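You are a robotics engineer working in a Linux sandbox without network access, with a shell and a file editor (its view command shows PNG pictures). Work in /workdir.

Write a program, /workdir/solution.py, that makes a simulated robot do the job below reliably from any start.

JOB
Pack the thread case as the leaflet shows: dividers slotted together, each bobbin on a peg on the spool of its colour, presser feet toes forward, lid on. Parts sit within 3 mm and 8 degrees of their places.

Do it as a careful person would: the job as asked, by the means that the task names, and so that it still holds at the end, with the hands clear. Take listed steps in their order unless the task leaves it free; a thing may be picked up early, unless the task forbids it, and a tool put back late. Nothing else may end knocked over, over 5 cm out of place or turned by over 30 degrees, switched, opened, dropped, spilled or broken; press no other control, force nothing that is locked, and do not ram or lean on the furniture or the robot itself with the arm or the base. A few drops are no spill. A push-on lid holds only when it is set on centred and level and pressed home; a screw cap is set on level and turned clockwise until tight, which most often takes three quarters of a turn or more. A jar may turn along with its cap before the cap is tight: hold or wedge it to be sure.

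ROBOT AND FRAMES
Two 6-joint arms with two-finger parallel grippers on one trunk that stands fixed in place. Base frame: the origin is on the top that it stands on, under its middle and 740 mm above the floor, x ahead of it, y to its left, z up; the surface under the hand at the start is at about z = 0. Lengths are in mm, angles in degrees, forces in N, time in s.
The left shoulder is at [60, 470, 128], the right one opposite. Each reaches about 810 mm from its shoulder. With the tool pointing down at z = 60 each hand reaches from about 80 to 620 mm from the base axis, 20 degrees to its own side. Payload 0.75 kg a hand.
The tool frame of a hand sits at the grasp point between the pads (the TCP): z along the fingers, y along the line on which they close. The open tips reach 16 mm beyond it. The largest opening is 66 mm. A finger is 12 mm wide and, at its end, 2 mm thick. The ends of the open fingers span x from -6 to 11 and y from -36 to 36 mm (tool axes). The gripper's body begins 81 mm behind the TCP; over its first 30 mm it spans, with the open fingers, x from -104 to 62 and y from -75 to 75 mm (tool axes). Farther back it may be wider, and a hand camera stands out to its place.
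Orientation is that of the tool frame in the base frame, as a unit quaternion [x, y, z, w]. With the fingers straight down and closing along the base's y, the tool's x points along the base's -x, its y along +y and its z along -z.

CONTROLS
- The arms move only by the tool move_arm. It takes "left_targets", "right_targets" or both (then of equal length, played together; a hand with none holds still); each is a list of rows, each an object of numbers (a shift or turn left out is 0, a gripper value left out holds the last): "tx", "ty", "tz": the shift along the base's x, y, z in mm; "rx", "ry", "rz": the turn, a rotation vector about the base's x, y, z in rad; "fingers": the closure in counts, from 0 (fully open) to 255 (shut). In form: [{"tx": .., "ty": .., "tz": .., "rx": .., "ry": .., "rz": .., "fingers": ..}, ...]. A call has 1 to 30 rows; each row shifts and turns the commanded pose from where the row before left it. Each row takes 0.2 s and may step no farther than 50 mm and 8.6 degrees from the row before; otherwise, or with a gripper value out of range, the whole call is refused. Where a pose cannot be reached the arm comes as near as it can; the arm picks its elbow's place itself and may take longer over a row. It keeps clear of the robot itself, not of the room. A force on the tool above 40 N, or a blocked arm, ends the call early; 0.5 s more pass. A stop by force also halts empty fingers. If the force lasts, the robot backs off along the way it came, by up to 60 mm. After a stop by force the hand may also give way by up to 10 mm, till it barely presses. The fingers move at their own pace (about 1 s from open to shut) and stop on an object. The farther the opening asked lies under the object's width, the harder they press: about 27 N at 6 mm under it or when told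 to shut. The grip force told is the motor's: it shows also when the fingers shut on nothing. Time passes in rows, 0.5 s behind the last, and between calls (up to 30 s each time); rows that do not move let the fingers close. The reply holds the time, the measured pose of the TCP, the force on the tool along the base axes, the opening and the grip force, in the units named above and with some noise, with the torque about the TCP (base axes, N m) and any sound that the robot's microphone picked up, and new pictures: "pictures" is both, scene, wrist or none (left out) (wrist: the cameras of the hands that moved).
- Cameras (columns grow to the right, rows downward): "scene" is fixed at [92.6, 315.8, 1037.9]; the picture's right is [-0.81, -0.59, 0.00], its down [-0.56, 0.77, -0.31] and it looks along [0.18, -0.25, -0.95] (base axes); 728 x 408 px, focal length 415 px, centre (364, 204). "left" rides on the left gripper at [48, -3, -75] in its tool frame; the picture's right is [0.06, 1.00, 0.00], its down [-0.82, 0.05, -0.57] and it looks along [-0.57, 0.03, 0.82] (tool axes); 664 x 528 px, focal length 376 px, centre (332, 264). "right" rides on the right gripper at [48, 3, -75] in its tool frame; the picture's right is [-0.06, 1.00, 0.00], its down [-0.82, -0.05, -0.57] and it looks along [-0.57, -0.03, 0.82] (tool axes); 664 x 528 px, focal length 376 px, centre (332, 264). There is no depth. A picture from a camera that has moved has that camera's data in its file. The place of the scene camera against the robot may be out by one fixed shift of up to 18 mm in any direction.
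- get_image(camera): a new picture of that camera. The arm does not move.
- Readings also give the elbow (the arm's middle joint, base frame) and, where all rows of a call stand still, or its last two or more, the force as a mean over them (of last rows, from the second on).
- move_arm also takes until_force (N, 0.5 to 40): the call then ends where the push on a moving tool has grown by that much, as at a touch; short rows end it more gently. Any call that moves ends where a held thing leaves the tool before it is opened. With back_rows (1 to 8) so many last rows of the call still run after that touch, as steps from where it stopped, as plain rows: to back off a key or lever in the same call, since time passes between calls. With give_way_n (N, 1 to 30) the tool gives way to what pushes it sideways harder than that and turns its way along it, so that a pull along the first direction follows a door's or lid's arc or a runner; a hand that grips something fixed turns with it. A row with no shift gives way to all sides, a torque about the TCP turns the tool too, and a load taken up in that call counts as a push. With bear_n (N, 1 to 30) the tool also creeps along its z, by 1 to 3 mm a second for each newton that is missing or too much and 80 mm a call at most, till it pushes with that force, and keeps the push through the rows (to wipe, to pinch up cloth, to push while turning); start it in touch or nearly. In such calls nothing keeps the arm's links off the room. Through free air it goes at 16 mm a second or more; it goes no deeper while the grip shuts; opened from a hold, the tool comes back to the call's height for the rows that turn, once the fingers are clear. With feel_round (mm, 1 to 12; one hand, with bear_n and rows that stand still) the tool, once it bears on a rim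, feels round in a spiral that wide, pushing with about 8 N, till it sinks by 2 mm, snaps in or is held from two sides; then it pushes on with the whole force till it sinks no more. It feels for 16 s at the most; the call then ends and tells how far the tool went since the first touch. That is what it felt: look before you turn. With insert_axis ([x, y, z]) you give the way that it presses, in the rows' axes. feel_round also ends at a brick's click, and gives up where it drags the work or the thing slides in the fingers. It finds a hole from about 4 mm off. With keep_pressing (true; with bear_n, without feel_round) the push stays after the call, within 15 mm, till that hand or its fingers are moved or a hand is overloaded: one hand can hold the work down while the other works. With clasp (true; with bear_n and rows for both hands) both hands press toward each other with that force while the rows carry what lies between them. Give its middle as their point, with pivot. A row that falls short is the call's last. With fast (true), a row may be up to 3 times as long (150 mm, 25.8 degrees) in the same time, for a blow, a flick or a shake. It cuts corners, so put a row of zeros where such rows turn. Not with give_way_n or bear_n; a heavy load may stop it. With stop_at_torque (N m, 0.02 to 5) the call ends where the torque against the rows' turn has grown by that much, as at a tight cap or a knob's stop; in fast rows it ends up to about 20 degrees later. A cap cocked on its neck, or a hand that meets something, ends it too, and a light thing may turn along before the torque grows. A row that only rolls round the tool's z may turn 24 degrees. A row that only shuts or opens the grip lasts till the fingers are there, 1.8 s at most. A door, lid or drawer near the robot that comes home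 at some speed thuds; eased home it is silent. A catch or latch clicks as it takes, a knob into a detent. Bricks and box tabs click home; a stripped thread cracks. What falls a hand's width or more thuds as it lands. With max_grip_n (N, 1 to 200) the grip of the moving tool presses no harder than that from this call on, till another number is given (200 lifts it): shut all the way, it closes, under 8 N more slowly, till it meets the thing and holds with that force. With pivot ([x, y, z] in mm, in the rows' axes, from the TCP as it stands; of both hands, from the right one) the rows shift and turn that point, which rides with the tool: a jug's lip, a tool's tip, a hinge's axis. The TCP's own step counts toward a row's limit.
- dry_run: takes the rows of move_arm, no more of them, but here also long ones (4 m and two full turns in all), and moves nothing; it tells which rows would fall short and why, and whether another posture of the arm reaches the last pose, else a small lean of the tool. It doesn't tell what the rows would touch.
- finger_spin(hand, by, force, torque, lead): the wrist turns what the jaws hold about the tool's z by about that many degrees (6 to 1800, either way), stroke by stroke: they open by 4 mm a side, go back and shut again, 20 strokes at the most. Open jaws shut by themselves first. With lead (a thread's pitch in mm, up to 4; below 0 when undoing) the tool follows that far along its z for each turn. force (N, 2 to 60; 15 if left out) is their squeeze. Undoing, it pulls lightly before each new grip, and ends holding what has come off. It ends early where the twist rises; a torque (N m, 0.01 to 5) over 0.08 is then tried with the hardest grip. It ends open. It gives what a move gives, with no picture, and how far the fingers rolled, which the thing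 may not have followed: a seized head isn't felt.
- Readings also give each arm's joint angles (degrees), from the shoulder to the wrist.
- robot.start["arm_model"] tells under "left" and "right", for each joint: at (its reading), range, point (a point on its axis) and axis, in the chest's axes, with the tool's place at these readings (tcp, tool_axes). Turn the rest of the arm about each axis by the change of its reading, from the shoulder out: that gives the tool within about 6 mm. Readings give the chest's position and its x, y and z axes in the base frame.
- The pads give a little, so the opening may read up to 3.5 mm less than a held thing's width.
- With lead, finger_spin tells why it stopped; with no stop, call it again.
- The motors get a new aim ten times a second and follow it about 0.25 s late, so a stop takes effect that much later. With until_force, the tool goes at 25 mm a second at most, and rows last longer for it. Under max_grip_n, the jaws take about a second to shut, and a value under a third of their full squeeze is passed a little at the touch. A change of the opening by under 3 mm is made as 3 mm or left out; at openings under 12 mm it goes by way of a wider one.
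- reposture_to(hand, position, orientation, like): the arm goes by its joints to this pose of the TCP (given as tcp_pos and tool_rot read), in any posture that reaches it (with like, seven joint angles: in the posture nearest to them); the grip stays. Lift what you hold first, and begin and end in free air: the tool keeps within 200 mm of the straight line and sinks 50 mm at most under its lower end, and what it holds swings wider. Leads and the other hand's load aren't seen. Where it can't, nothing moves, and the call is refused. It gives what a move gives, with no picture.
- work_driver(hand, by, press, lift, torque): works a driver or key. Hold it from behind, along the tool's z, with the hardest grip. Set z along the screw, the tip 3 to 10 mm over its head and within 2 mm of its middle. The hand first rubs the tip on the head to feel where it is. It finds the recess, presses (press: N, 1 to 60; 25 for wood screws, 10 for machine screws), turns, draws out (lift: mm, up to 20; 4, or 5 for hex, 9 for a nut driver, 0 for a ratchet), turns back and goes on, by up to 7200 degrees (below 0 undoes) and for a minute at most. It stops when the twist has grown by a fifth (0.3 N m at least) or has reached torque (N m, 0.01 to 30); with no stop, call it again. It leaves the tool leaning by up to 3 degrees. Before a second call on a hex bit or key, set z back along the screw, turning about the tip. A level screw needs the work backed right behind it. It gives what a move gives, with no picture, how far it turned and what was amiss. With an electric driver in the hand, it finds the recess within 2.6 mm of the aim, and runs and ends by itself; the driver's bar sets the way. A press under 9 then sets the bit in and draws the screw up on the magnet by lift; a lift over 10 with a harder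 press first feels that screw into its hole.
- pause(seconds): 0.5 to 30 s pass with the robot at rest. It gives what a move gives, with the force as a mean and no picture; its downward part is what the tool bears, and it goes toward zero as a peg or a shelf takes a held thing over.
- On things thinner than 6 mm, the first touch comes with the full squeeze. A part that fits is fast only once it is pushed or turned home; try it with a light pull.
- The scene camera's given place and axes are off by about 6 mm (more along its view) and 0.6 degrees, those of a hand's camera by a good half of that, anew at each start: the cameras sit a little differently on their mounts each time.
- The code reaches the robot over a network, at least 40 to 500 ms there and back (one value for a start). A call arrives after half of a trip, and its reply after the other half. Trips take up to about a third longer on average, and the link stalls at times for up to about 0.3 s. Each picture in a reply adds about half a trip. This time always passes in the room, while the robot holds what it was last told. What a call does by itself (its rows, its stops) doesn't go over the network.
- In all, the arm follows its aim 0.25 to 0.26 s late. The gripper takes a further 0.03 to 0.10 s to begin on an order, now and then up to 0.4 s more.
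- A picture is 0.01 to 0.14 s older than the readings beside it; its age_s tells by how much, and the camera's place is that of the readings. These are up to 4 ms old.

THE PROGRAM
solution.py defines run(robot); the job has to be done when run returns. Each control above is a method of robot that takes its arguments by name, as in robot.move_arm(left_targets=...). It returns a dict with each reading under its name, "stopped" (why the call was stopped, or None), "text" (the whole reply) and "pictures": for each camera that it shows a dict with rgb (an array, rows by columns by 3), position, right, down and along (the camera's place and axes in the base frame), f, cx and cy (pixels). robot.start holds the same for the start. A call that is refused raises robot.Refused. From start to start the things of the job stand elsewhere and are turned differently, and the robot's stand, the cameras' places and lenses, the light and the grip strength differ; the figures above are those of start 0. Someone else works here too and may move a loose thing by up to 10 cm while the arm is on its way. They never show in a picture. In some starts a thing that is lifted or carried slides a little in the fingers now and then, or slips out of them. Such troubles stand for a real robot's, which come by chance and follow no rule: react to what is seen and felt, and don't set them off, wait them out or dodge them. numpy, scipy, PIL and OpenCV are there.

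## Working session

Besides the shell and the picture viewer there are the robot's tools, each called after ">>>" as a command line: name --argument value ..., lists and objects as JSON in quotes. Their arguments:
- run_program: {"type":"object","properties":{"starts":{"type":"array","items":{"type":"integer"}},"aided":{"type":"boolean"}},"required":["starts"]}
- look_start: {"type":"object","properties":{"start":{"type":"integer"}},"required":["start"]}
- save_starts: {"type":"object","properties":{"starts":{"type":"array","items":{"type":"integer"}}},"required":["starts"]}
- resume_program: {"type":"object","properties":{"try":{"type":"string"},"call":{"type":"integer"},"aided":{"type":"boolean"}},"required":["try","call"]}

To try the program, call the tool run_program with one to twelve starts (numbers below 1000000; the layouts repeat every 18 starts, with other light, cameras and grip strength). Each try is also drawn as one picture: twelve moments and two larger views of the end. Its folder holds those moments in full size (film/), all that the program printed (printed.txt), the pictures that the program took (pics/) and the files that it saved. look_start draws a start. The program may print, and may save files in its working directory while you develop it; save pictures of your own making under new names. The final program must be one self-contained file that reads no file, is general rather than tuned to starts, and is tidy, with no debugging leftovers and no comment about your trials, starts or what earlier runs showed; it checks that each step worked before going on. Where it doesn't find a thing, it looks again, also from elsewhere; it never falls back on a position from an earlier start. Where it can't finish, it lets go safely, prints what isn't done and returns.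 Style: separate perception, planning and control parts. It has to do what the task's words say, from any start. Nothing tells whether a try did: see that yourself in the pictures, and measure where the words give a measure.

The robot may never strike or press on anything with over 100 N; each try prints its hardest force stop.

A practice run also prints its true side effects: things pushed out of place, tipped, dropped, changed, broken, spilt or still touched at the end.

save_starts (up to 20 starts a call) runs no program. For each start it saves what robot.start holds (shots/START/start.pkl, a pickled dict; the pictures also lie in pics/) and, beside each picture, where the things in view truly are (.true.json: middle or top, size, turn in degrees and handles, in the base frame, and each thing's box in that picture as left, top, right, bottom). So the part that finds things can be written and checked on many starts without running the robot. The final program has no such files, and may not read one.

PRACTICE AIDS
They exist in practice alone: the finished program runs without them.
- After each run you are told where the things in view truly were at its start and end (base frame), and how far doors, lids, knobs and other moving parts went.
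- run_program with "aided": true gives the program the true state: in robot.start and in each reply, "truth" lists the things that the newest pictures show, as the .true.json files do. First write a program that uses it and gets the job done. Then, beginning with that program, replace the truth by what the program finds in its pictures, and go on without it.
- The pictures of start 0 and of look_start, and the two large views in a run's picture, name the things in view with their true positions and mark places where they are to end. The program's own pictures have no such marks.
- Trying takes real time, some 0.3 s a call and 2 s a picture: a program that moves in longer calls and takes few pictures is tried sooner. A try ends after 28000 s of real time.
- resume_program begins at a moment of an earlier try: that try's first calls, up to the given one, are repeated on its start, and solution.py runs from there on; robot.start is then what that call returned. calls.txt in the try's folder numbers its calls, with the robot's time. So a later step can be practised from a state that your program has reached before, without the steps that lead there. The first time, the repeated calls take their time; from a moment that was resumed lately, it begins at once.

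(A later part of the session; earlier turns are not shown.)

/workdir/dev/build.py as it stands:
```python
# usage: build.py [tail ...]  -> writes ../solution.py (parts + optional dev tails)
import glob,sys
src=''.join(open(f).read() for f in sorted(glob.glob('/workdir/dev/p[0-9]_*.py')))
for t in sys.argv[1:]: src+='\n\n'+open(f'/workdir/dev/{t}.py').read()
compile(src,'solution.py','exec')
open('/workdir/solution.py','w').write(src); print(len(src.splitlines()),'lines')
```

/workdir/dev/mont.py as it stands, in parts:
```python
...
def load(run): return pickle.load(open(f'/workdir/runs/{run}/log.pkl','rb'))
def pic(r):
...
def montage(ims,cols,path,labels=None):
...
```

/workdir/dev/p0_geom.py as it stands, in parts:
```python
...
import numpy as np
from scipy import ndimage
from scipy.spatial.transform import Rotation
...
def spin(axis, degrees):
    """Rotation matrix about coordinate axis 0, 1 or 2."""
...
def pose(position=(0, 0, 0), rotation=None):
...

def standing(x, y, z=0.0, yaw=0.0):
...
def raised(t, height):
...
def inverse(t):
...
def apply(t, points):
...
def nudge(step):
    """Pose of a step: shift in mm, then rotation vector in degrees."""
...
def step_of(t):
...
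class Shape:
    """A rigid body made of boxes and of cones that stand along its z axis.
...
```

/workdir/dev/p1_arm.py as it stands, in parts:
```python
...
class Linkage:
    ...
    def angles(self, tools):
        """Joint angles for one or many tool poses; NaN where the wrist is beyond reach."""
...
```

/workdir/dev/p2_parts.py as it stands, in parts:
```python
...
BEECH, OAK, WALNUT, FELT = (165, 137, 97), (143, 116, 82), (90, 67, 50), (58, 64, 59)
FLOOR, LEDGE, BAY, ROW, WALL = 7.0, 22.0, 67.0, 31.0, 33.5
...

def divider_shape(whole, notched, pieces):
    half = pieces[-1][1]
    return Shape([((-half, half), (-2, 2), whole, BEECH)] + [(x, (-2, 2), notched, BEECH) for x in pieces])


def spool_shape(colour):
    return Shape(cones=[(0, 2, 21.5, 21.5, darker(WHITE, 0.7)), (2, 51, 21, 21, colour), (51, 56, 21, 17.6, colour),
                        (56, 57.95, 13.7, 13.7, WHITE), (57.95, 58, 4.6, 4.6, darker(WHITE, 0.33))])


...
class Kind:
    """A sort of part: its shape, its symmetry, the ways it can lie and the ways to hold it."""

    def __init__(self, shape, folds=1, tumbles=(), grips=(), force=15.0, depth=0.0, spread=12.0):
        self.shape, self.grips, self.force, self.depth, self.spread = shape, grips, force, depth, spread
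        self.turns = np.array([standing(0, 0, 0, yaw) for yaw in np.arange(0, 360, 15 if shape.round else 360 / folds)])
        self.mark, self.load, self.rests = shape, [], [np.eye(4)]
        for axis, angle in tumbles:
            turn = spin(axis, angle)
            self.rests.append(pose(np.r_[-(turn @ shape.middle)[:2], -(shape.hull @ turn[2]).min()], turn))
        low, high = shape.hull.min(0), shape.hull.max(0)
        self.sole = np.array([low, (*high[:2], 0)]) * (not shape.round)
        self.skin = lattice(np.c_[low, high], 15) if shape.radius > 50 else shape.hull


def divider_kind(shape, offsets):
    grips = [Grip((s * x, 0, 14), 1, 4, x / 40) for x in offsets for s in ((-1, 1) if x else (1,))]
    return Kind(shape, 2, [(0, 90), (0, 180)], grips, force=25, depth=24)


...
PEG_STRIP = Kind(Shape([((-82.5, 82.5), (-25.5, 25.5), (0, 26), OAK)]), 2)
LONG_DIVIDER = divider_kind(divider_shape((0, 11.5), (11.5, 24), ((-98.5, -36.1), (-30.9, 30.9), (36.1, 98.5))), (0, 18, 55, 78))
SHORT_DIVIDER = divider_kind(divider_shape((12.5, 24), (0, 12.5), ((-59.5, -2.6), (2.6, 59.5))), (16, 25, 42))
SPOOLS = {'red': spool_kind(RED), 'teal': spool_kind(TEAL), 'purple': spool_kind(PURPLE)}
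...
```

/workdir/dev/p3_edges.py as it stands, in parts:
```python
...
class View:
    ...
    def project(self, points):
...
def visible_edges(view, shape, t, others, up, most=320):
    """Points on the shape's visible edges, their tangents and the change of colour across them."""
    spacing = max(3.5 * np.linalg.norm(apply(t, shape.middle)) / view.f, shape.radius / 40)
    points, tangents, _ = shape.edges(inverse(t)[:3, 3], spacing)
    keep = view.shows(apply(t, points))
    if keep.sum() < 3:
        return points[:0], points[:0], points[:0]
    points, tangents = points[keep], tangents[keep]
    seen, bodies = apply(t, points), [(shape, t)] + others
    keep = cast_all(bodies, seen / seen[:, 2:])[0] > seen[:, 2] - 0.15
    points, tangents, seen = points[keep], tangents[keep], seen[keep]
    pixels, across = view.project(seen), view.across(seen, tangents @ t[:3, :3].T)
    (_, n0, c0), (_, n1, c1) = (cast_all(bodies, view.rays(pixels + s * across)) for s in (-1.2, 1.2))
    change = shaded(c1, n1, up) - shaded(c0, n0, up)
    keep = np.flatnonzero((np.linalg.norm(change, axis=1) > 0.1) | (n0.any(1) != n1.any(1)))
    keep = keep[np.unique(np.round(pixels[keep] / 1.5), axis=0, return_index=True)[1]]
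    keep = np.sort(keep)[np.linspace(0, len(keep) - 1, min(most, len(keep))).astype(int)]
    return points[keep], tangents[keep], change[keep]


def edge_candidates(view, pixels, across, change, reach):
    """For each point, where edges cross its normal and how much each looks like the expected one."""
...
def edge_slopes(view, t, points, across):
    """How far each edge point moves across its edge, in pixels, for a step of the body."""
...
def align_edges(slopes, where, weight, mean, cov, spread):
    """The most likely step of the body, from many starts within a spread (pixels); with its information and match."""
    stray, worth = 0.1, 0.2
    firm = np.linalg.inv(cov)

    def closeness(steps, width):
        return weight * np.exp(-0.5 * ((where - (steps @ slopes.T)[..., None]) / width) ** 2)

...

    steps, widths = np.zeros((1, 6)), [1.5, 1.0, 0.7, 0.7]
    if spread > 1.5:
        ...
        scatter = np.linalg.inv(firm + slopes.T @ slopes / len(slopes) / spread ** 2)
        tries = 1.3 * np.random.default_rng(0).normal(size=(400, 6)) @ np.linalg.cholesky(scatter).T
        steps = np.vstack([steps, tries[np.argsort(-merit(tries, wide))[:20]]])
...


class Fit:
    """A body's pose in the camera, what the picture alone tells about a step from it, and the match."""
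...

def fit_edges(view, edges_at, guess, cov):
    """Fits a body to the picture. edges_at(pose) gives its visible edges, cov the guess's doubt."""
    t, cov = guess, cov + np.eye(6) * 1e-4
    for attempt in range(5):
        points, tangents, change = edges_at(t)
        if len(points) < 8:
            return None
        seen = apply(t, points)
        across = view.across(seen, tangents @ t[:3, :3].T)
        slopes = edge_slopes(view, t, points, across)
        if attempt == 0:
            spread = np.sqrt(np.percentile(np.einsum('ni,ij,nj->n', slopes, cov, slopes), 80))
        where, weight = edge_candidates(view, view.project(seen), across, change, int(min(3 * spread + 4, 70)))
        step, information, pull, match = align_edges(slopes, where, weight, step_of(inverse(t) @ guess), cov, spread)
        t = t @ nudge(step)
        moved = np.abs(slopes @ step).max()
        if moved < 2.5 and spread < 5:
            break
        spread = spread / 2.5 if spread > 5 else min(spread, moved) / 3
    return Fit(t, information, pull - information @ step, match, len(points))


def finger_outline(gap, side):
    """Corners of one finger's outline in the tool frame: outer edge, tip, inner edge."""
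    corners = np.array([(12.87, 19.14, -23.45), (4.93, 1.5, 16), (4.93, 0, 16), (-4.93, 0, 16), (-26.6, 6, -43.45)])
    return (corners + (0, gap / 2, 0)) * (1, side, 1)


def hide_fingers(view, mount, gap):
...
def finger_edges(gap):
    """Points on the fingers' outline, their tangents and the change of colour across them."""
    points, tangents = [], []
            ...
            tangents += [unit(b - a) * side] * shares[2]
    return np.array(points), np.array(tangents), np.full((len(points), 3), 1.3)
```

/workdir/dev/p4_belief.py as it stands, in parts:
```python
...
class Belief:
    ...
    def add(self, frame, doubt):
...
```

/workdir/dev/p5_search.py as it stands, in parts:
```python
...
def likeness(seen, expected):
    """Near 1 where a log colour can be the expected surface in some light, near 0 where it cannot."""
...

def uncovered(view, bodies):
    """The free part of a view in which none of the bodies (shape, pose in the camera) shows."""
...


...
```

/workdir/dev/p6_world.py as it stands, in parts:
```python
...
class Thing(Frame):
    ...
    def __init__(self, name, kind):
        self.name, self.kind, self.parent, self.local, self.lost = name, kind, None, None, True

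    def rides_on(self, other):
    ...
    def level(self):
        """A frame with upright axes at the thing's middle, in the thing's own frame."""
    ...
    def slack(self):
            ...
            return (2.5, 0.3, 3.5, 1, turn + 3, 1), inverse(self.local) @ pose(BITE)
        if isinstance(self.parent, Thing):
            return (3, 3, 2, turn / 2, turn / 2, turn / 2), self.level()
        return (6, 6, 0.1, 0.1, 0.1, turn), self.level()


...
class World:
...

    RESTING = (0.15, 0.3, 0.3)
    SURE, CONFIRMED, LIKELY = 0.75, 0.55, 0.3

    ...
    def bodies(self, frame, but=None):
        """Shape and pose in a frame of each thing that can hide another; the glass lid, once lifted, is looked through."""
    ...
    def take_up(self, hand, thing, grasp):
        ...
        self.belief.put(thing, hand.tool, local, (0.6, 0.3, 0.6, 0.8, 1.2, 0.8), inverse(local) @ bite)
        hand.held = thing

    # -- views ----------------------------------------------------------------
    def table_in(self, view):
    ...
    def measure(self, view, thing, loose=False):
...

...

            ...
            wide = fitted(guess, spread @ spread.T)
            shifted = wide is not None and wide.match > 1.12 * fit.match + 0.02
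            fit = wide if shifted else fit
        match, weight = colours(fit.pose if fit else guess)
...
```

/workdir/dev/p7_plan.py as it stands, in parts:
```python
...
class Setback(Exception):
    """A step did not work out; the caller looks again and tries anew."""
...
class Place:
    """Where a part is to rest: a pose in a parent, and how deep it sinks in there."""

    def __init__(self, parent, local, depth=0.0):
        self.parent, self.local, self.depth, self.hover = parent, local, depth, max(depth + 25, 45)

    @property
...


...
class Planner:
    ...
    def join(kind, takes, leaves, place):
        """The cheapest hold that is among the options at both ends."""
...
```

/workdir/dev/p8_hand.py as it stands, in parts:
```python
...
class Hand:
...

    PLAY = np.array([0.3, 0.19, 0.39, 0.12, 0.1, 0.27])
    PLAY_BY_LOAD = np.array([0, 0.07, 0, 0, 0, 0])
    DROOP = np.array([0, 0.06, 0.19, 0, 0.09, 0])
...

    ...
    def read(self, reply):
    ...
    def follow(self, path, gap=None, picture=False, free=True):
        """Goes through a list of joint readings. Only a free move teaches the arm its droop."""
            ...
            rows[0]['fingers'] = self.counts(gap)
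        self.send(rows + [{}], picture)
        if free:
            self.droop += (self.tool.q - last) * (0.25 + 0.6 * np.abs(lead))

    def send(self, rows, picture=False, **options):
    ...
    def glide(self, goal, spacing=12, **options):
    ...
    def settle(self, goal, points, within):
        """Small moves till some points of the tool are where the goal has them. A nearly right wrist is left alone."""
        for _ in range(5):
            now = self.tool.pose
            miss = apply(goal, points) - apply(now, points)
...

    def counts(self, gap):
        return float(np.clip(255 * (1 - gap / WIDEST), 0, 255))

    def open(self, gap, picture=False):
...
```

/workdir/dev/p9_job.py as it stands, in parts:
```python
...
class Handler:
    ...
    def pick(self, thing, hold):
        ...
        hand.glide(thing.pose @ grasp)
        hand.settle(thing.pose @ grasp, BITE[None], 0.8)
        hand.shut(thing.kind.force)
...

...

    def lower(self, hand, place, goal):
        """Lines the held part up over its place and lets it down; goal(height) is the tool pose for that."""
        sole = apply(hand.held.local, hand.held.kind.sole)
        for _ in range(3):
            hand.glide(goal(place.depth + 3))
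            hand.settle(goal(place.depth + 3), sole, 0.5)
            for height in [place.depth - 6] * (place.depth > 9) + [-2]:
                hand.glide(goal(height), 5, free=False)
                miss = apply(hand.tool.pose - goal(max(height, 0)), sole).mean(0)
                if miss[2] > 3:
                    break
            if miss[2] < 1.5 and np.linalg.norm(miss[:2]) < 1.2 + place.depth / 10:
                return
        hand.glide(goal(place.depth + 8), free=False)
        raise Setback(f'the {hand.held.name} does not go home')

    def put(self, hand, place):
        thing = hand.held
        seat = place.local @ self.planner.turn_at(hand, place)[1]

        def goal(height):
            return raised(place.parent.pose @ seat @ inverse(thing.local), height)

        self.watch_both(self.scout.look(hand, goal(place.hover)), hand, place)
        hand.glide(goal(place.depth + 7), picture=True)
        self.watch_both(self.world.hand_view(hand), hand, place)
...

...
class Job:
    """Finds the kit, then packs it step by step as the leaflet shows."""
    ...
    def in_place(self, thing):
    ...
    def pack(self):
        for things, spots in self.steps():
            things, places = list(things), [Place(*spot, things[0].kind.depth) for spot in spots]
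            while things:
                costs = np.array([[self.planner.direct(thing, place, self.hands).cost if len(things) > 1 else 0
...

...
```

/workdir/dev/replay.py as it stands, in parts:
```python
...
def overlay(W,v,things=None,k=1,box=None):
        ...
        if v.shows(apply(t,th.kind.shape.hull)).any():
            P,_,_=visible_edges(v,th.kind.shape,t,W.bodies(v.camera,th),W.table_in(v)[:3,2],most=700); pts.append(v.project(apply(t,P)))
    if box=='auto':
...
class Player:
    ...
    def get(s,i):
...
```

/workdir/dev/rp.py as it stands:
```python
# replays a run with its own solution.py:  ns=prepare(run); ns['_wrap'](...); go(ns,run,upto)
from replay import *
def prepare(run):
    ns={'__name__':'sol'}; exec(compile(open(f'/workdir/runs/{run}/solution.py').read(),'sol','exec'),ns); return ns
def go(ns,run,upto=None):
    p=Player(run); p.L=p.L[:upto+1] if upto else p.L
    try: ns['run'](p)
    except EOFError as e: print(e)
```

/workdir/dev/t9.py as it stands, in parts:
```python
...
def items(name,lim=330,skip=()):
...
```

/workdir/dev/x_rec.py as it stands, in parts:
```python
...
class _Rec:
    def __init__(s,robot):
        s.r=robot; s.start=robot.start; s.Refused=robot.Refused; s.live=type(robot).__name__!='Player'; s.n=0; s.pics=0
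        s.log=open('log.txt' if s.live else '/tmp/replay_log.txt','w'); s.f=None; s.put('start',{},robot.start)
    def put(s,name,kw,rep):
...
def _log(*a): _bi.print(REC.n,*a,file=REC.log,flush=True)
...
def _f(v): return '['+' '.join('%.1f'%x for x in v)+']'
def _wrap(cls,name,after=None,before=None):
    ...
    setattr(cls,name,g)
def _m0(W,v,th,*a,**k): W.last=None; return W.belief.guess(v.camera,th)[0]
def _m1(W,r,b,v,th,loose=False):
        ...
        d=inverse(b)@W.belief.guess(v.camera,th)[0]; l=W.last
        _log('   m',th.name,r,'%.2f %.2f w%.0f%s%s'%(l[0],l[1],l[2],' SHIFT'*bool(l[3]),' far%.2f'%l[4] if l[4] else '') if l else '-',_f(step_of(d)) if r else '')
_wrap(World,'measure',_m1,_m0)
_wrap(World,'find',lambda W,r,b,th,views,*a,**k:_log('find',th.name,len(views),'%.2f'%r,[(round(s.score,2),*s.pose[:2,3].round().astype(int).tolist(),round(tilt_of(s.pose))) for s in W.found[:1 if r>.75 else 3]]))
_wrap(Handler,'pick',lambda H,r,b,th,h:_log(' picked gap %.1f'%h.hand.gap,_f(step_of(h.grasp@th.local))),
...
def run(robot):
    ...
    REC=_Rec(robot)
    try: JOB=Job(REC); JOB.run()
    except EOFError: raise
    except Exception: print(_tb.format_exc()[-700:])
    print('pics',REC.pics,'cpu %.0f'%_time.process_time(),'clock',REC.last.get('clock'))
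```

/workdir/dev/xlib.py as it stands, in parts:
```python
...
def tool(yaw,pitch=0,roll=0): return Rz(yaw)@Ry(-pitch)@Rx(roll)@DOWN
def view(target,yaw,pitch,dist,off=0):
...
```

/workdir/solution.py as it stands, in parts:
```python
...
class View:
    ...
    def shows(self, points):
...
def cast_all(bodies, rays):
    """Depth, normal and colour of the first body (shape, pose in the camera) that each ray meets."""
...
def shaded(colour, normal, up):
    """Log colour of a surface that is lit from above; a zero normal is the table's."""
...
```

```bash
cd /workdir/dev; python - <<'E'
s=open('p3_edges.py').read()
s=s.replace('''    """Points on the shape's visible edges, their tangents and the change of colour across them."""''','''    """Points on the shape's visible edges, their tangents, the change of colour across them and the side that is background."""''')
s=s.replace("        return points[:0], points[:0], points[:0]\n","        return [points[:0]] * 4\n")
s=s.replace("(_, n0, c0), (_, n1, c1) = (cast_all","(d0, n0, c0), (d1, n1, c1) = (cast_all")
s=s.replace("    return points[keep], tangents[keep], change[keep]\n","    return points[keep], tangents[keep], change[keep], (1.0 * (d1 > 1.02 * d0) - (d0 > 1.02 * d1))[keep]\n")
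s=s.replace("steps, widths = np.zeros((1, 6)),","steps, widths = np.zeros((1, len(mean))),").replace("normal(size=(400, 6))","normal(size=(400, len(mean)))")
a=s.index('def fit_edges'); b=s.index('def finger_outline')
s=s[:a]+'''def fit_edges(view, edges_at, guess, cov):
    """Fits a body to the picture. edges_at(pose) gives its visible edges, cov the guess's doubt.

    Blur makes an outline swell or shrink all round. That is fitted along, so that it is not taken for nearness.
    """
    t, cov = guess, linalg.block_diag(cov + np.eye(6) * 1e-4, 0.5 ** 2)
    for attempt in range(5):
        points, tangents, change, outward = edges_at(t)
        if len(points) < 8:
            return None
        seen = apply(t, points)
        across = view.across(seen, tangents @ t[:3, :3].T)
        slopes = np.c_[edge_slopes(view, t, points, across), outward]
        if attempt == 0:
            spread = np.sqrt(np.percentile(np.einsum('ni,ij,nj->n', slopes, cov, slopes), 80))
        where, weight = edge_candidates(view, view.project(seen), across, change, int(min(3 * spread + 4, 70)))
        step, information, pull, match = align_edges(slopes, where, weight, np.r_[step_of(inverse(t) @ guess), 0], cov, spread)
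        t = t @ nudge(step[:6])
        moved = np.abs(slopes @ step).max()
        if moved < 2.5 and spread < 5:
            break
        spread = spread / 2.5 if spread > 5 else min(spread, moved) / 3
    swell = information[:6, 6] / (information[6, 6] + 1 / cov[6, 6])
    information, pull = information[:6, :6] - np.outer(swell, information[6, :6]), pull[:6] - swell * pull[6]
    return Fit(t, information, pull - information @ step[:6], match, len(points))


'''+s[b:]
s=s.replace('''    """Points on the fingers' outline, their tangents and the change of colour across them."""''','''    """The fingers' outline, in the form of visible_edges."""''')
s=s.replace("np.full((len(points), 3), 1.3)","np.full((len(points), 3), 1.3), np.zeros(len(points))")
open('p3_edges.py','w').write(s)
s=open('p0_geom.py').read().replace("from scipy import ndimage","from scipy import linalg, ndimage"); open('p0_geom.py','w').write(s)
s=open('replay.py').read().replace("P,_,_=visible_edges","P,*_=visible_edges"); open('replay.py','w').write(s)

s=open('p2_parts.py').read()
a=s.index('def divider_shape'); b=s.index('def spool_shape')
s=s[:a]+'''def divider_shape(half, notches, side):
    """A plate with chamfered notches in its upper (side 1) or lower (side -1) half."""
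    ends = np.r_[-half, np.add.outer(notches, (-2.6, 2.6)).ravel(), half]
    inward = np.r_[0, np.tile((-1.5, 1.5), len(notches)), 0]
    back, root, neck, mouth = 12 + side * np.array([-12, -0.5, 10.5, 12])
    boxes = [((-half, half), (-2, 2), (back, root), BEECH)]
    boxes += [(x, (-2, 2), z, BEECH) for xs, z in ((ends, (root, neck)), (ends + inward, (neck, mouth))) for x in xs.reshape(-1, 2)]
    return Shape(boxes + [((-1.06, 1.06), (-2, 2), (-1.06, 1.06), BEECH, pose((x, 0, neck), spin(1, 45))) for x in (ends + inward)[1:-1]])


'''+s[b:]
s=s.replace("divider_shape((0, 11.5), (11.5, 24), ((-98.5, -36.1), (-30.9, 30.9), (36.1, 98.5)))","divider_shape(98.5, (-WALL, WALL), 1)")
s=s.replace("divider_shape((12.5, 24), (0, 12.5), ((-59.5, -2.6), (2.6, 59.5)))","divider_shape(59.5, (0,), -1)")
s=s.replace("grips, force=25, depth=24)","grips, force=27, depth=23)")
open('p2_parts.py','w').write(s)

s=open('p8_hand.py').read()
s=s.replace("PLAY = np.array([0.3, 0.19, 0.39, 0.12, 0.1, 0.27])","PLAY = np.array([0.27, 0.17, 0.39, 0.05, 0.04, 0.2])").replace("PLAY_BY_LOAD = np.array([0, 0.07,","PLAY_BY_LOAD = np.array([0, 0.063,")
s=s.replace('''        self.send(rows + [{}], picture)
        if free:
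            self.droop += (self.tool.q - last) * (0.25 + 0.6 * np.abs(lead))
''','''        far = np.abs(last - self.tool.q).max() > 15
        self.send(rows + [{}], picture)
        if free:
            self.droop += (self.tool.q - last) * (0.5 if far else 0.25)
''')
s=s.replace('''        for _ in range(5):
            now = self.tool.pose''','''        for _ in range(3):
            now = self.tool.pose''')
s=s.replace('''    def counts(self, gap):''','''    def wiggle(self, seat, top, bottom, width):
        """Lowers the held part from one height over its seat to another, rubbing it to and fro so that it finds its way in."""
        beat = 2 * np.pi * np.arange(1, 29)
        fade = np.minimum(np.arange(27, -1, -1) / 4, 1)
        steps = zip(fade * width * np.sin(beat / 25), fade * width * np.sin(beat / 6), np.linspace(top, bottom, 28), fade * 0.4 * np.sin(beat / 10))
        self.follow([self.tool.angles(seat @ standing(*step) @ inverse(self.held.local)) for step in steps], free=False)

    def counts(self, gap):''')
open('p8_hand.py','w').write(s)

s=open('p9_job.py').read()
a=s.index('    def lower('); b=s.index('    def put(')
s=s[:a]+'''    def lower(self, hand, place, goal):
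        """Lines the held part up over its place and lets it down; goal(height) is the tool pose for that."""
        thing, depth = hand.held, place.depth
        sole = apply(thing.local, thing.kind.sole)

        def off():
            return apply(hand.tool.pose - goal(0), sole).mean(0)

        for width in (1.8, 2.4, 3):
            hand.glide(goal(depth + 3))
            hand.settle(goal(depth + 3), sole, 0.8)
            if depth:
                if thing.kind not in (LONG_DIVIDER, SHORT_DIVIDER):
                    hand.glide(goal(depth - 7), 4, free=False)
                if off()[2] > depth - 4:
                    hand.wiggle(goal(0) @ thing.local, depth - 2.5, depth - 7, width)
                if off()[2] > depth - 4:
                    continue
            hand.glide(goal(-2.5), 5, free=False)
            if off()[2] < 1.8 and np.linalg.norm(off()[:2]) < 1.2 + depth / 10:
                return
        hand.glide(goal(depth + 8), free=False)
        raise Setback(f'the {thing.name} does not go home')

'''+s[b:]
s=s.replace('''            things, places = list(things), [Place(*spot, things[0].kind.depth) for spot in spots]
''','''            places = [Place(*spot, things[0].kind.depth) for spot in spots]
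            things = [thing for thing in things if not self.in_place(thing)]
            places = [place for place in places if not any(self.in_place(thing) and np.allclose(place.pose, taken.pose) for thing, taken in self.places.items())]
''')
open('p9_job.py','w').write(s)

s=open('x_rec.py').read()
s=s.replace("(round(s.score,2),","(round(float(s.score),2),")
s=s.replace('''_wrap(World,'measure',_m1,_m0)''','''        t=inverse(v.camera.pose)@th.pose; P=visible_edges(v,th.kind.shape,t,W.bodies(v.camera,th),W.table_in(v)[:3,2],600)[0]
        if REC.live: _pk.dump((REC.n,th.name,v.project(apply(t,P)).astype('f4'),v.project(apply(t,th.kind.shape.hull)).astype('f4')),REC.ovl); REC.ovl.flush()
_wrap(World,'measure',_m1,_m0)
def _truth(th):
    nm={'case':'thread case','peg':'bobbin peg'}.get(th.name,th.name.replace(' foot',' presser foot') if th.name.endswith('foot') else th.name)
    c=[np.array(t['centre']) for t in REC.last.get('truth') or [] if t['name']==nm]; m=apply(th.pose,th.kind.shape.middle)
    return min((x-m for x in c),key=np.linalg.norm) if c else None
def _wb(H,r,b,v,hand,pl):
    if isinstance(pl.parent,Thing):
        a,c=_truth(hand.held),_truth(pl.parent)
        if a is not None and c is not None: _log('   true-est',_f(a-c))
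_wrap(Handler,'watch_both',_wb)
_wrap(Hand,'wiggle',lambda h,r,b,seat,top,bottom,w:_log('   wiggle miss',_f((h.held.pose-raised(seat,bottom))[:3,3]),'F',_f(REC.last[h.side+'_ft_force'])))
def _named():
    d={k:v for k,v in globals().items() if isinstance(v,Kind) or isinstance(v,type) and v.__module__==Kind.__module__}
    for n in ('SPOOLS','BOBBINS','FEET'): d.update({n+c:k for c,k in globals()[n].items()})
    d['robot']=REC; return d
def _save(J,th,pl):
    ids={id(v):k for k,v in _named().items()}
    class P(_pk.Pickler):
        def persistent_id(s,o): return ids.get(id(o))
    J.world.found=None
    for h in J.hands: h.picture=None
    _log('BRING',th.name)
    if REC.live:
        with open('ck%03d.pkl'%REC.n,'wb') as f: P(f).dump(J)
def _load(path):
    d=_named()
    class U(_pk.Unpickler):
        def persistent_load(s,k): return d[k]
    return U(open(path,'rb')).load()
_wrap(Job,'bring',None,_save)
_RESUME=None''')
s=s.replace("s.f=None; s.put","s.f=None; s.ovl=s.live and open('ovl.pkl','wb'); s.put")
s=s.replace("    try: JOB=Job(REC); JOB.run()\n","    try:\n        if _RESUME: JOB=_load(_RESUME); Job.survey=lambda s:None\n        else: JOB=Job(REC)\n        JOB.run()\n")
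s=s.replace("_tb.format_exc()[-700:]","' | '.join(l.strip() for l in _tb.format_exc().splitlines() if l.strip(' ^~'))[-330:]")
open('x_rec.py','w').write(s)
s=open('build.py').read()
s=s.replace("for t in sys.argv[1:]: src+='\\n\\n'+open(f'/workdir/dev/{t}.py').read()","for t in sys.argv[1:2]: src+='\\n\\n'+open(f'/workdir/dev/{t}.py').read()\nif len(sys.argv)>2: src+='_RESUME=%r\\n'%('/workdir/runs/%s/ck%03d.pkl'%(sys.argv[2],int(sys.argv[3])))")
open('build.py','w').write(s)
E
cat > show.py <<'E'
# show.py RUN scale n[:name] ...  : pictures of those calls with the fitted edges (name: zoom on that thing)
from replay import *
run=sys.argv[1]; k=float(sys.argv[2]); p=Player(run); O=[]; f=open(f'/workdir/runs/{run}/ovl.pkl','rb'); ims=[]
try:
    while 1: O.append(pickle.load(f))
except EOFError: pass
for a in sys.argv[3:]:
    n,_,name=a.partition(':'); n=int(n); d=p.get(n); im=(255*(pic(d)['rgb']/255.)**.75).astype(np.uint8); mine=[o for o in O if o[0]==n]
    box=np.array([0,0,im.shape[1],im.shape[0]],float); kk=k
    if name:
        h=[o[3] for o in mine if name in o[1]][0]; c=(h.min(0)+h.max(0))/2; r=np.ptp(h,axis=0).max()*.9; box=np.r_[c-r*1.26,c+r*1.26]; box[1],box[3]=c[1]-r,c[1]+r; kk=k*528/(2*r)
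    im=cv2.warpAffine(im,np.array([[kk,0,-box[0]*kk],[0,kk,-box[1]*kk]],float),(int((box[2]-box[0])*kk),int((box[3]-box[1])*kk)),flags=cv2.INTER_CUBIC if kk>1 else cv2.INTER_LINEAR)
    for i,o in enumerate(mine):
        for q in (o[2]-box[:2])*kk: cv2.circle(im,(int(q[0]*16),int(q[1]*16)),8,[(0,255,255),(255,255,0),(255,0,255),(0,255,0)][i%4],-1,cv2.LINE_AA,4)
    ims.append(im if 'scene' in d['pictures'] else np.ascontiguousarray(im[::-1,::-1]))
montage(ims,min(len(ims),max(1,int(2000/(664*k)))),'/workdir/v/a.png',sys.argv[3:])
E
python build.py x_rec
```

```text
2014 lines
```

>>> run_program --starts '[36,37]' --aided true

```text
start 36: the program ran to its end; ended at 545 s after 190 calls; force stops 0; side effects: case cross0 is still touched; picture: runs/014_start36/film.png
truly, at the start (base frame, mm): thread case middle [347.0, 40.0, 15.0], turned -92.0 degrees; long divider middle [446.0, 374.0, 22.0], turned -88.0 degrees; short divider middle [366.0, 372.0, 22.0], turned -88.0 degrees; short divider middle [406.0, 373.0, 22.0], turned -88.0 degrees; red spool middle [432.0, 192.0, 29.0], turned 88.0 degrees; bobbin peg middle [243.0, 43.0, 19.0], turned -1.0 degrees; red bobbin middle [299.0, 281.0, 30.0], turned -78.0 degrees; teal spool middle [328.0, 201.0, 29.0], turned -170.0 degrees; bobbin peg middle [313.0, -210.0, 19.0], turned 67.0 degrees; teal bobbin middle [275.0, 395.0, 30.0], turned -78.0 degrees; purple spool middle [117.0, 176.0, 29.0], turned -143.0 degrees; purple bobbin middle [287.0, 338.0, 30.0], turned -78.0 degrees; foot block middle [298.0, -285.0, 19.0], turned -78.0 degrees; gold presser foot middle [455.0, -80.0, 19.0], turned 175.0 degrees; white presser foot middle [181.0, -178.0, 19.0], turned 65.0 degrees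; black presser foot middle [165.0, -322.0, 19.0], turned 172.0 degrees
truly, at the end (base frame, mm): thread case middle [341.0, 51.0, 15.0], turned -93.0 degrees; long divider middle [341.0, 52.0, 18.0], turned -94.0 degrees; short divider middle [346.0, 19.0, 77.0], turned 177.0 degrees; short divider middle [343.0, 85.0, 18.0], turned 177.0 degrees; red spool middle [511.0, 172.0, 29.0], turned 87.0 degrees; bobbin peg middle [243.0, 43.0, 19.0], turned -1.0 degrees; red bobbin middle [299.0, 281.0, 30.0], turned -78.0 degrees; teal spool middle [328.0, 201.0, 29.0], turned -170.0 degrees; bobbin peg middle [313.0, -210.0, 19.0], turned 67.0 degrees; teal bobbin middle [275.0, 395.0, 30.0], turned -78.0 degrees; purple spool middle [117.0, 176.0, 29.0], turned -143.0 degrees; purple bobbin middle [287.0, 338.0, 30.0], turned -78.0 degrees; foot block middle [298.0, -285.0, 19.0], turned -78.0 degrees; white presser foot middle [181.0, -178.0, 19.0], turned 65.0 degrees; black presser foot middle [165.0, -322.0, 19.0], turned 172.0 degrees; oil bottle middle [318.0, -134.0, 39.0], turned 85.0 degrees
77 the short divider does not go home
99 the short divider does not go home
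119 the short divider does not go home
138 the short divider does not go home
157 the short divider does not go home
172 the short divider does not go home
188 the short divider does not go home
190 py", line 1913, in pack | self.bring(things.pop(hardest), places.pop(costs[hardest].argmin())) | File "solution.py", line 1955, in g | r=f(self,*a,**k) | File "solution.py", line 1902, in bring | raise Setback(f'the {thing.name} could not be put in its place') | <run_path>.Setback: the short divider could not be put in its place
190 pics 44 cpu 83 clock 545.3

start 37: the program ran to its end; ended at 589 s after 228 calls; force stops 0; side effects: case cross1 is still touched; picture: runs/014_start37/film.png
truly, at the start (base frame, mm): thread case middle [210.0, -29.0, 15.0], turned 2.0 degrees; long divider middle [518.0, 230.0, 22.0], turned -90.0 degrees; short divider middle [438.0, 230.0, 22.0], turned -90.0 degrees; short divider middle [478.0, 230.0, 22.0], turned -90.0 degrees; red spool middle [432.0, 358.0, 29.0], turned -45.0 degrees; bobbin peg middle [380.0, 136.0, 19.0], turned -13.0 degrees; red bobbin middle [150.0, 103.0, 30.0], turned -100.0 degrees; teal spool middle [419.0, 57.0, 29.0], turned 124.0 degrees; bobbin peg middle [275.0, -253.0, 19.0], turned 5.0 degrees; teal bobbin middle [170.0, 218.0, 30.0], turned -100.0 degrees; purple spool middle [325.0, 194.0, 29.0], turned 161.0 degrees; bobbin peg middle [498.0, 103.0, 19.0], turned -11.0 degrees; purple bobbin middle [160.0, 160.0, 30.0], turned -100.0 degrees; foot block middle [341.0, -227.0, 19.0], turned 176.0 degrees; gold presser foot middle [199.0, -253.0, 19.0], turned 107.0 degrees; white presser foot middle [299.0, -351.0, 19.0], turned 162.0 degrees
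truly, at the end (base frame, mm): thread case middle [209.0, -24.0, 15.0], turned 4.0 degrees; long divider middle [209.0, -24.0, 18.0], turned -176.0 degrees; short divider middle [175.0, -26.0, 18.0], turned 94.0 degrees; short divider middle [243.0, -21.0, 86.0], turned -86.0 degrees; red spool middle [432.0, 358.0, 29.0], turned -45.0 degrees; bobbin peg middle [380.0, 136.0, 19.0], turned -13.0 degrees; red bobbin middle [150.0, 103.0, 30.0], turned -100.0 degrees; teal spool middle [419.0, 57.0, 29.0], turned 124.0 degrees; bobbin peg middle [275.0, -253.0, 19.0], turned 5.0 degrees; teal bobbin middle [170.0, 218.0, 30.0], turned -100.0 degrees; purple spool middle [325.0, 194.0, 29.0], turned 161.0 degrees; bobbin peg middle [498.0, 103.0, 19.0], turned -11.0 degrees; purple bobbin middle [160.0, 160.0, 30.0], turned -100.0 degrees; foot block middle [341.0, -227.0, 19.0], turned 176.0 degrees; gold presser foot middle [199.0, -253.0, 19.0], turned 107.0 degrees; white presser foot middle [299.0, -351.0, 19.0], turned 162.0 degrees
123 the short divider does not go home
141 the short divider does not go home
157 the short divider does not go home
176 the short divider does not go home
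192 the short divider does not go home
209 the short divider does not go home
226 the short divider does not go home
228 py", line 1913, in pack | self.bring(things.pop(hardest), places.pop(costs[hardest].argmin())) | File "solution.py", line 1955, in g | r=f(self,*a,**k) | File "solution.py", line 1902, in bring | raise Setback(f'the {thing.name} could not be put in its place') | <run_path>.Setback: the short divider could not be put in its place
228 pics 71 cpu 139 clock 589.2
```

```bash
cd /workdir/runs; sed -n '/BRING/,$p' 014_start36/log.txt | grep -v " m rack" | head -62; echo; sed -n '/BRING/,$p' 014_start37/log.txt | grep -v "    m " | head -75 | tail -60
```

```text
23 BRING long divider
23 PICK long divider left cost 0.0 [448.9 376.2 11.8] grip [0.0 0.0 14.0] 1 lean 1 to case
24    m long divider True 0.56 0.92 w10 SHIFT [-1.4 3.8 1.6 2.2 0.3 0.3]
25    m long divider True 0.53 0.77 w11 [-0.3 -0.3 0.7 -1.2 0.1 -0.0]
26    settle 0 [-0.3 -0.7 0.3]
28    g miss [-0.8 -0.2 -1.2] F [-1.1 -0.5 -5.6]
28  picked gap 3.1 [-0.7 0.0 0.7 0.0 0.1 0.0]
29    m long divider True 0.38 0.66 w8 [-0.1 -0.1 0.0 -0.2 -0.2 0.2]
29    m case True 0.46 0.83 w3 far1.08 [-2.1 0.3 -0.4 0.0 0.2 0.0]
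29    true-est [0.7 -1.7 -2.9]
30    m long divider True 0.40 0.68 w9 [0.0 -0.0 -0.0 -0.1 0.0 -0.0]
30    m case True 0.55 0.79 w3 far1.05 [-0.4 0.2 -0.5 0.0 -0.0 0.1]
30    true-est [0.1 -0.9 -2.6]
31    settle 0 [-0.3 0.0 0.0] [-0.2 0.0 0.4]
32    wiggle miss [-0.0 1.7 -1.0] F [-4.2 6.1 -1.3]
33    g miss [0.7 1.0 3.8] F [0.7 -1.5 9.3]
36    m case True 0.54 0.78 w7 far0.91 [-0.3 0.3 0.0 0.1 0.0 -0.0]
36    m long divider True 0.55 0.85 w10 [0.3 0.3 0.1 0.6 -0.1 -0.0]
36  put off [0.3 0.3 0.0 0.5 -0.0]
36 BRING short divider
36 PICK short divider left cost 0.7 [412.6 375.8 12.3] grip [-16.0 0.0 14.0] 1 lean 0 to case
37    m short divider True 0.56 0.89 w12 [0.3 -0.4 -0.0 -0.7 -0.0 0.1]
38    m short divider True 0.69 0.64 w10 [-0.0 -0.2 0.0 -0.2 0.0 -0.0]
42    settle 3 [0.7 0.7 1.0]
44    g miss [-0.4 -0.5 -1.0] F [-1.3 -0.1 -6.0]
44  picked gap 3.1 [-0.1 0.0 -0.8 -0.0 -0.1 0.0]
45    m short divider True 0.47 0.58 w7 [0.1 0.2 0.1 0.5 -0.7 0.1]
45    m case True 0.45 0.79 w3 [-0.1 -0.9 -0.6 -0.1 0.1 -0.2]
45    true-est [-1.4 -0.7 -1.2]
46    m short divider True 0.54 0.45 w7 [-0.1 0.0 0.1 0.0 -0.1 -0.0]
46    m case True 0.38 0.75 w2 [0.5 1.2 0.7 0.2 -0.1 -0.1]
46    true-est [-0.8 -0.9 -0.5]
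47    settle 0 [0.6 0.4 -0.5] [0.6 0.2 -0.3]
48    wiggle miss [1.3 0.6 0.8] F [1.6 -1.0 -0.4]
49    g miss [1.4 0.4 1.8] F [1.7 -0.5 4.8]
52    m case True 0.52 0.64 w6 [-0.4 0.7 -0.3 0.0 -0.0 -0.0]
52    m short divider True 0.38 0.84 w13 [0.4 -0.3 0.0 -0.5 -0.0 0.1]
52  put off [-0.4 0.3 -0.0 0.5 0.1]
52 BRING short divider
52 PICK short divider left cost 0.7 [372.7 373.3 12.6] grip [-16.0 0.0 14.0] 1 lean 0 to case
53    m short divider True 0.68 0.95 w13 [0.1 -0.3 0.1 -0.7 0.0 0.1]
54    m short divider True 0.72 0.84 w10 [0.1 -0.3 0.1 -0.5 0.0 -0.0]
55    settle 0 [-0.6 -0.0 0.9]
57    g miss [-1.2 0.0 -0.6] F [-0.7 0.2 -6.8]
57  picked gap 3.1 [0.2 -0.0 -0.1 -0.0 -0.0 0.0]
59    m short divider True 0.39 0.39 w7 [-0.1 -0.7 -0.1 -1.7 0.4 0.0]
59    m case True 0.52 0.73 w2 [-0.3 1.4 -0.5 0.1 0.1 -0.1]
59    true-est [-0.5 0.3 -1.2]
60    m short divider True 0.58 0.35 w7 SHIFT [2.4 0.2 5.6 -0.3 -11.7 0.6]
60    m case True 0.47 0.79 w2 [-0.3 0.1 -0.6 0.0 0.2 0.1]
60    true-est [-0.7 -0.8 -6.9]
64    settle 3 [0.3 -0.5 -0.2] [0.3 -0.6 1.0]
65    wiggle miss [1.2 0.1 2.2] F [-3.9 5.6 2.3]
66    g miss [2.3 0.1 19.2] F [2.6 -2.0 21.5]
68    settle 1 [-0.1 0.2 -1.3] [-0.1 0.5 -1.5]
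69    wiggle miss [0.6 0.7 2.0] F [-8.8 13.4 -1.4]
70    g miss [2.0 0.7 19.3] F [4.3 -2.3 19.8]
74    settle 3 [-0.3 0.9 0.4] [-0.3 0.9 0.4]
75    wiggle miss [0.3 0.6 3.0] F [-0.4 2.6 0.7]
76    g miss [1.7 0.1 19.0] F [2.5 -2.4 19.9]
77    g miss [0.6 0.7 -0.5] F [-8.7 14.2 -2.3]
77 !! the short divider does not go home

84  picked gap 3.2 [0.0 -0.0 -0.6 0.0 0.0 0.0]
85    true-est [0.3 0.9 -0.1]
86    true-est [0.8 1.3 -0.1]
89    settle 2 [0.6 0.0 -1.1] [0.5 -0.0 -0.5]
90    wiggle miss [-0.8 -0.3 -1.0] F [0.8 -0.4 -2.9]
91    g miss [-0.5 -1.0 2.1] F [-0.3 -1.0 5.2]
94  put off [-0.3 0.2 0.0 0.1 0.1]
94 BRING short divider
94 PICK short divider left cost 0.8 [483.1 233.3 9.0] grip [-16.0 0.0 14.0] 1 lean 7 to case
100    settle 3 [0.3 -1.7 0.8]
102    g miss [-0.5 0.3 -2.4] F [0.3 0.1 -5.6]
102  picked gap 3.0 [-1.8 0.0 -0.8 0.0 0.2 0.0]
103    true-est [-0.4 -1.6 -0.8]
104    true-est [0.2 -1.8 -1.0]
108    settle 3 [-0.6 -0.1 -1.2] [-0.7 -0.1 -1.4]
109    wiggle miss [1.4 0.6 2.4] F [-1.3 2.8 2.8]
110    g miss [1.4 -0.3 12.5] F [-0.8 3.2 17.5]
114    settle 3 [0.9 0.1 -0.9] [0.9 0.1 -0.8]
115    wiggle miss [1.0 0.8 -0.2] F [4.5 -7.5 0.6]
116    g miss [1.1 -0.2 12.4] F [0.8 3.2 18.1]
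120    settle 3 [1.4 0.2 0.3] [1.6 0.2 -0.4]
121    wiggle miss [0.5 1.2 0.7] F [1.8 -0.9 -0.7]
122    g miss [0.5 0.7 12.3] F [0.1 2.9 18.3]
123    g miss [-0.5 2.0 -0.2] F [0.5 -0.6 -5.1]
123 !! the short divider does not go home
125    g miss [-0.3 1.5 -0.7] F [-0.4 -0.1 -5.3]
126    true-est [-0.2 -1.1 0.8]
127    true-est [-0.6 -1.8 1.2]
129    settle 1 [0.5 0.1 -0.2] [0.6 0.1 -0.6]
130    wiggle miss [0.0 0.0 -1.8] F [4.4 -7.7 0.5]
131    g miss [0.2 -0.4 11.8] F [-0.9 1.8 17.4]
134    settle 2 [-0.3 0.1 -1.3] [0.2 0.2 -1.0]
135    wiggle miss [0.5 -1.0 -0.0] F [4.7 -7.2 1.6]
136    g miss [0.8 -1.8 13.3] F [-1.2 3.0 17.8]
138    settle 1 [-0.4 0.1 1.0] [-0.5 0.1 0.0]
139    wiggle miss [0.1 -0.7 1.1] F [2.9 -2.4 -0.7]
140    g miss [0.4 -0.9 13.3] F [-0.8 1.4 17.5]
141    g miss [-0.1 -1.4 1.2] F [0.0 0.8 -5.9]
141 !! the short divider does not go home
143    g miss [0.4 -0.4 -1.8] F [0.5 0.7 -6.1]
144    true-est [-0.6 -0.0 -0.1]
145    true-est [-0.1 -0.1 0.5]
146    settle 0 [0.2 -0.7 0.6] [0.1 -0.7 0.7]
147    wiggle miss [-0.4 -0.6 0.8] F [-2.9 4.0 0.7]
148    g miss [0.2 -0.8 12.6] F [-0.2 3.6 18.7]
150    settle 1 [-0.2 0.2 -0.7] [-0.2 0.2 -1.0]
151    wiggle miss [-0.0 0.2 0.5] F [3.2 -5.2 1.8]
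152    g miss [0.1 0.2 12.5] F [-0.5 4.0 16.8]
154    settle 1 [-0.4 -0.2 -1.3] [0.1 -0.1 -0.7]
155    wiggle miss [-0.9 1.0 0.9] F [-0.1 1.6 -1.1]
156    g miss [-0.4 -0.3 12.7] F [-0.9 2.0 17.2]
157    g miss [-0.9 1.6 -2.3] F [-0.2 0.6 -6.4]
157 !! the short divider does not go home
159    g miss [-0.6 0.6 -0.4] F [-0.1 0.4 -6.0]
160    true-est [0.9 -1.2 0.1]
161    true-est [0.2 -0.7 0.4]
163    settle 1 [-0.2 0.2 0.1] [-0.8 0.2 -0.2]
164    wiggle miss [-0.1 0.7 1.4] F [3.3 -5.4 1.6]
165    g miss [0.0 0.1 12.2] F [-3.1 7.1 13.1]
169    settle 3 [-0.2 0.8 -0.8] [-0.1 0.8 -0.8]
```

```bash
cd /workdir/dev; grep " m rack" ../runs/014_start3[67]/log.txt | cut -d: -f2 | head -12; python - <<'E'
s=open('p5_search.py').read()
s=s.replace('''def uncovered(view, bodies):''','''def favour(view, shape, old, new, up, others):
    """Compares two poses of a body where their outlines differ: from -1 if the colours speak for the old, to 1 for the new.

    Gives None if they look the same.
    """
    corners = view.project(np.vstack([apply(t, shape.hull) for t in (old, new)]))
    low, high = np.maximum(corners.min(0), 0), np.minimum(corners.max(0), view.free.shape[::-1])
    step = max(np.sqrt(abs(np.prod(high - low)) / 20000), 1.2)
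    grid = np.stack(np.meshgrid(*(np.arange(a, max(a, b) + step, step) for a, b in zip(low, high))), -1)
    rays = view.rays(grid.reshape(-1, 2))
    casts = [cast_all([(shape, t)], rays) for t in (old, new)]
    masks = [np.isfinite(depth).reshape(grid.shape[:2]) for depth, _, _ in casts]
    votes = []
    for (depth, normal, colour), own, other, sign in zip(casts, masks, masks[::-1], (-1, 1)):
        only = (own & ~ndimage.binary_dilation(other)).ravel() & view.shows(100 * rays)
        if only.any():
            behind, facing, backdrop = cast_all(others, rays[only])
            tones = view.tones(rays[only])
            vote = likeness(tones, shaded(colour, normal, up)[only]) - np.maximum(likeness(tones, shaded(backdrop, facing, up)), 0.25)
            votes += list(sign * vote[behind > depth[only] - 1])
    return np.mean(votes) if len(votes) >= 12 else None


def uncovered(view, bodies):''')
open('p5_search.py','w').write(s)

s=open('p6_world.py').read()
s=s.replace('''            shifted = wide is not None and wide.match > 1.12 * fit.match + 0.02
''','''            vote = wide and favour(view, shape, fit.pose, wide.pose, up, others)
            shifted = vote is not None and vote + 3 * np.log((wide.match + 0.02) / (fit.match + 0.02)) > 0.35
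            self.vote = '%.2f>%.2f v%s' % (fit.match, wide.match if wide else 0, vote and round(vote, 2))
''')
s=s.replace('''        if isinstance(self.parent, Thing):
            return (3, 3, 2, turn / 2, turn / 2, turn / 2), self.level()
        return (6, 6, 0.1, 0.1, 0.1, turn), self.level()
''','''        if self.handled:
            return (3, 3, 2, turn / 2, turn / 2, turn / 2), self.level()
        return np.array([6, 6, 0.2, 0.2, 0.2, turn]) / (1 + isinstance(self.parent, Thing)), self.level()
''')
s=s.replace('''        self.name, self.kind, self.parent, self.local, self.lost = name, kind, None, None, True
''','''        self.name, self.kind, self.parent, self.local = name, kind, None, None
        self.lost, self.handled = True, False
''').replace("        hand.held = thing\n","        hand.held, thing.handled = thing, True\n")
s=s.replace("SURE, CONFIRMED, LIKELY = 0.75, 0.55, 0.3","SURE, CONFIRMED, LIKELY = 0.72, 0.5, 0.3")
open('p6_world.py','w').write(s)

s=open('p9_job.py').read()
a=s.index('    def lower('); b=s.index('    def put(')
s=s[:a]+'''    def lower(self, hand, place, goal):
        """Lines the held part up over its place and lets it down; goal(height) is the tool pose for that.

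        At each lip that the part has to pass, it is wiggled if it catches. A divider gives way unfelt, so it always is.
        """
        thing, depth = hand.held, place.depth
        sole = apply(thing.local, thing.kind.sole)

        def off():
            return apply(hand.tool.pose - goal(0), sole).mean(0)

        def passes(lip, width):
            if thing.kind not in (LONG_DIVIDER, SHORT_DIVIDER) or lip < depth:
                hand.glide(goal(lip - 7), 4, free=False)
            if off()[2] > lip - 4:
                hand.wiggle(goal(0) @ thing.local, lip - 3, lip - 7, width)
            return off()[2] < lip - 4

        for width in (1.8, 2.6):
            hand.glide(goal(depth + 3))
            hand.settle(goal(depth + 3), sole, 1.0)
            if all(passes(lip, width) for lip in place.lips):
                hand.glide(goal(-2.5), 5, free=False)
                if off()[2] < 2.2 and np.linalg.norm(off()[:2]) < 1.2 + depth / 10:
                    return
        hand.glide(goal(depth + 8), free=False)
        raise Setback(f'the {thing.name} does not go home')

'''+s[b:]
s=s.replace("Place(*spot, things[0].kind.depth)","Place(*spot, things[0].kind.lips)").replace("BITE[None], 0.8)","BITE[None], 1.1)")
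open('p9_job.py','w').write(s)
s=open('p7_plan.py').read()
s=s.replace('''    """Where a part is to rest: a pose in a parent, and how deep it sinks in there."""

    def __init__(self, parent, local, depth=0.0):
        self.parent, self.local, self.depth, self.hover = parent, local, depth, max(depth + 25, 45)
''','''    """Where a part is to rest: a pose in a parent, and the heights over it at which the part enters a close fit."""

    def __init__(self, parent, local, lips=()):
        self.parent, self.local, self.lips, self.depth = parent, local, lips, max(lips, default=0)
        self.hover = max(self.depth + 25, 45)
''')
open('p7_plan.py','w').write(s)
s=open('p2_parts.py').read()
s=s.replace("force=15.0, depth=0.0,","force=15.0, lips=(),").replace("self.force, self.depth, self.spread = shape, grips, force, depth, spread","self.force, self.lips, self.spread = shape, grips, force, lips, spread")
s=s.replace("def divider_kind(shape, offsets):","def divider_kind(shape, offsets, lips):").replace("force=27, depth=23)","force=27, lips=lips)").replace("(0, 18, 55, 78))","(0, 18, 55, 78), [23])").replace("(16, 25, 42))","(16, 25, 42), [23, 11.5])")
import re
s=re.sub(r"depth=([0-9.]+)",r"lips=[\1]",s).replace("lips=[24]","lips=[23]")
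open('p2_parts.py','w').write(s)
s=open('x_rec.py').read()
s=s.replace("W.last=None; return","W.last=None; W.vote=''; return").replace("' SHIFT'*bool(l[3]),","(' SHIFT '+W.vote)*bool(l[3]),")
s=s.replace("_log('BRING',th.name)","_log('BRING',th.name,'clock',REC.last.get('clock'),'cpu %d real %d'%(_time.process_time(),_time.time()-_T0))").replace("_RESUME=None","_RESUME=None; _T0=_time.time()")
s=s.replace("'clock',REC.last.get('clock'))\n","'real %d'%(_time.time()-_T0))\n")
open('x_rec.py','w').write(s)
E
grep -n "lips" p2_parts.py | cut -c1-170; python build.py x_rec; python show.py 014_start36 .75 59 60 52; cat > t20.py <<'E'
# smoke test: current solution.py on a recording
from rp import *
ns={'__name__':'sol'}; exec(compile(open('/workdir/solution.py').read(),'sol','exec'),ns); go(ns,sys.argv[1],int(sys.argv[2]))
E
python t20.py 014_start36 61; sed -n '/BRING/,$p' /tmp/replay_log.txt | grep "divider\|true"
```

```text
24    m rack True 0.43 0.80 w12 [0.8 2.2 2.4 0.3 -0.3 0.2]
25    m rack True 0.37 0.73 w7 [-0.5 0.2 -0.1 0.1 -0.0 0.0]
37    m rack True 0.43 0.79 w9 [2.5 -1.1 0.7 -0.1 -0.3 0.1]
38    m rack True 0.54 0.82 w5 far0.84 [-0.3 0.4 -0.0 -0.1 -0.0 0.0]
53    m rack True 0.42 0.78 w11 [0.8 -1.4 0.7 -0.1 -0.1 0.1]
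54    m rack True 0.50 0.74 w6 far0.88 [-0.2 -0.2 -0.5 -0.1 -0.0 0.0]
57    m rack True 0.41 0.71 w11 [0.6 1.7 0.2 0.1 -0.2 0.1]
58    m rack True 0.30 0.67 w6 [0.3 0.3 -0.5 0.1 0.2 -0.1]
77    m rack True 0.44 0.81 w9 [0.8 -0.5 -0.0 -0.1 -0.1 -0.2]
78    m rack True 0.48 0.75 w5 far0.85 [-0.3 0.0 -0.5 -0.1 -0.1 0.0]
95    m rack True 0.39 0.83 w32 [0.7 0.2 0.7 -0.1 -0.2 0.2]
96    m rack True 0.38 0.79 w17 [-0.1 -0.4 -0.4 -0.1 0.0 0.0]
109:    def __init__(self, shape, folds=1, tumbles=(), grips=(), force=15.0, lips=(), spread=12.0):
110:        self.shape, self.grips, self.force, self.lips, self.spread = shape, grips, force, lips, spread
121:def divider_kind(shape, offsets, lips):
123:    return Kind(shape, 2, [(0, 90), (0, 180)], grips, force=27, lips=lips)
131:    return Kind(bobbin_shape(colour), 1, [(1, 90)], [Grip((0, 0, 4), 1, 25), Grip((0, 0, 6.5), 1, 25, 0.5)], lips=[14])
137:    return Kind(foot_shape(colour), 1, [(1, 93), (1, -93), (0, -101), (0, 119)], grips, lips=[10])
153:PEG = Kind(peg_shape(), 1, [(1, 66), (1, 90), (1, 120)], [Grip((0, 0, 22), 1, 21), Grip((0, 0, 24), 1, 21, 0.5)], lips=[16])
157:             [Grip((0, 0, 31), 1, 46), Grip((0, 0, 31), 0, 59, 0.4), Grip((0, 0, 34), 0, 59, 0.8)], force=20, lips=[23])
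159:LID = Kind(Shape([((-107.8, 107.8), (-68.6, 68.6), (0, 73), GLASS), HANDLE]), 2, (), [Grip((0, 0, 83), 1, 14)], force=27, lips=[7.5])
2045 lines
21  | File "sol", line 2042, in run | File "sol", line 1947, in run | File "sol", line 1881, in survey | File "sol", line 1703, in confirm | File "sol", line 1672, in look_at | File "sol", line 1664, in look | File "sol", line 1096, in hand_view | File "sol", line 431, in __init__ | TypeError: 'NoneType' object is not subscriptable
21 pics 16 cpu 57 real 50
```

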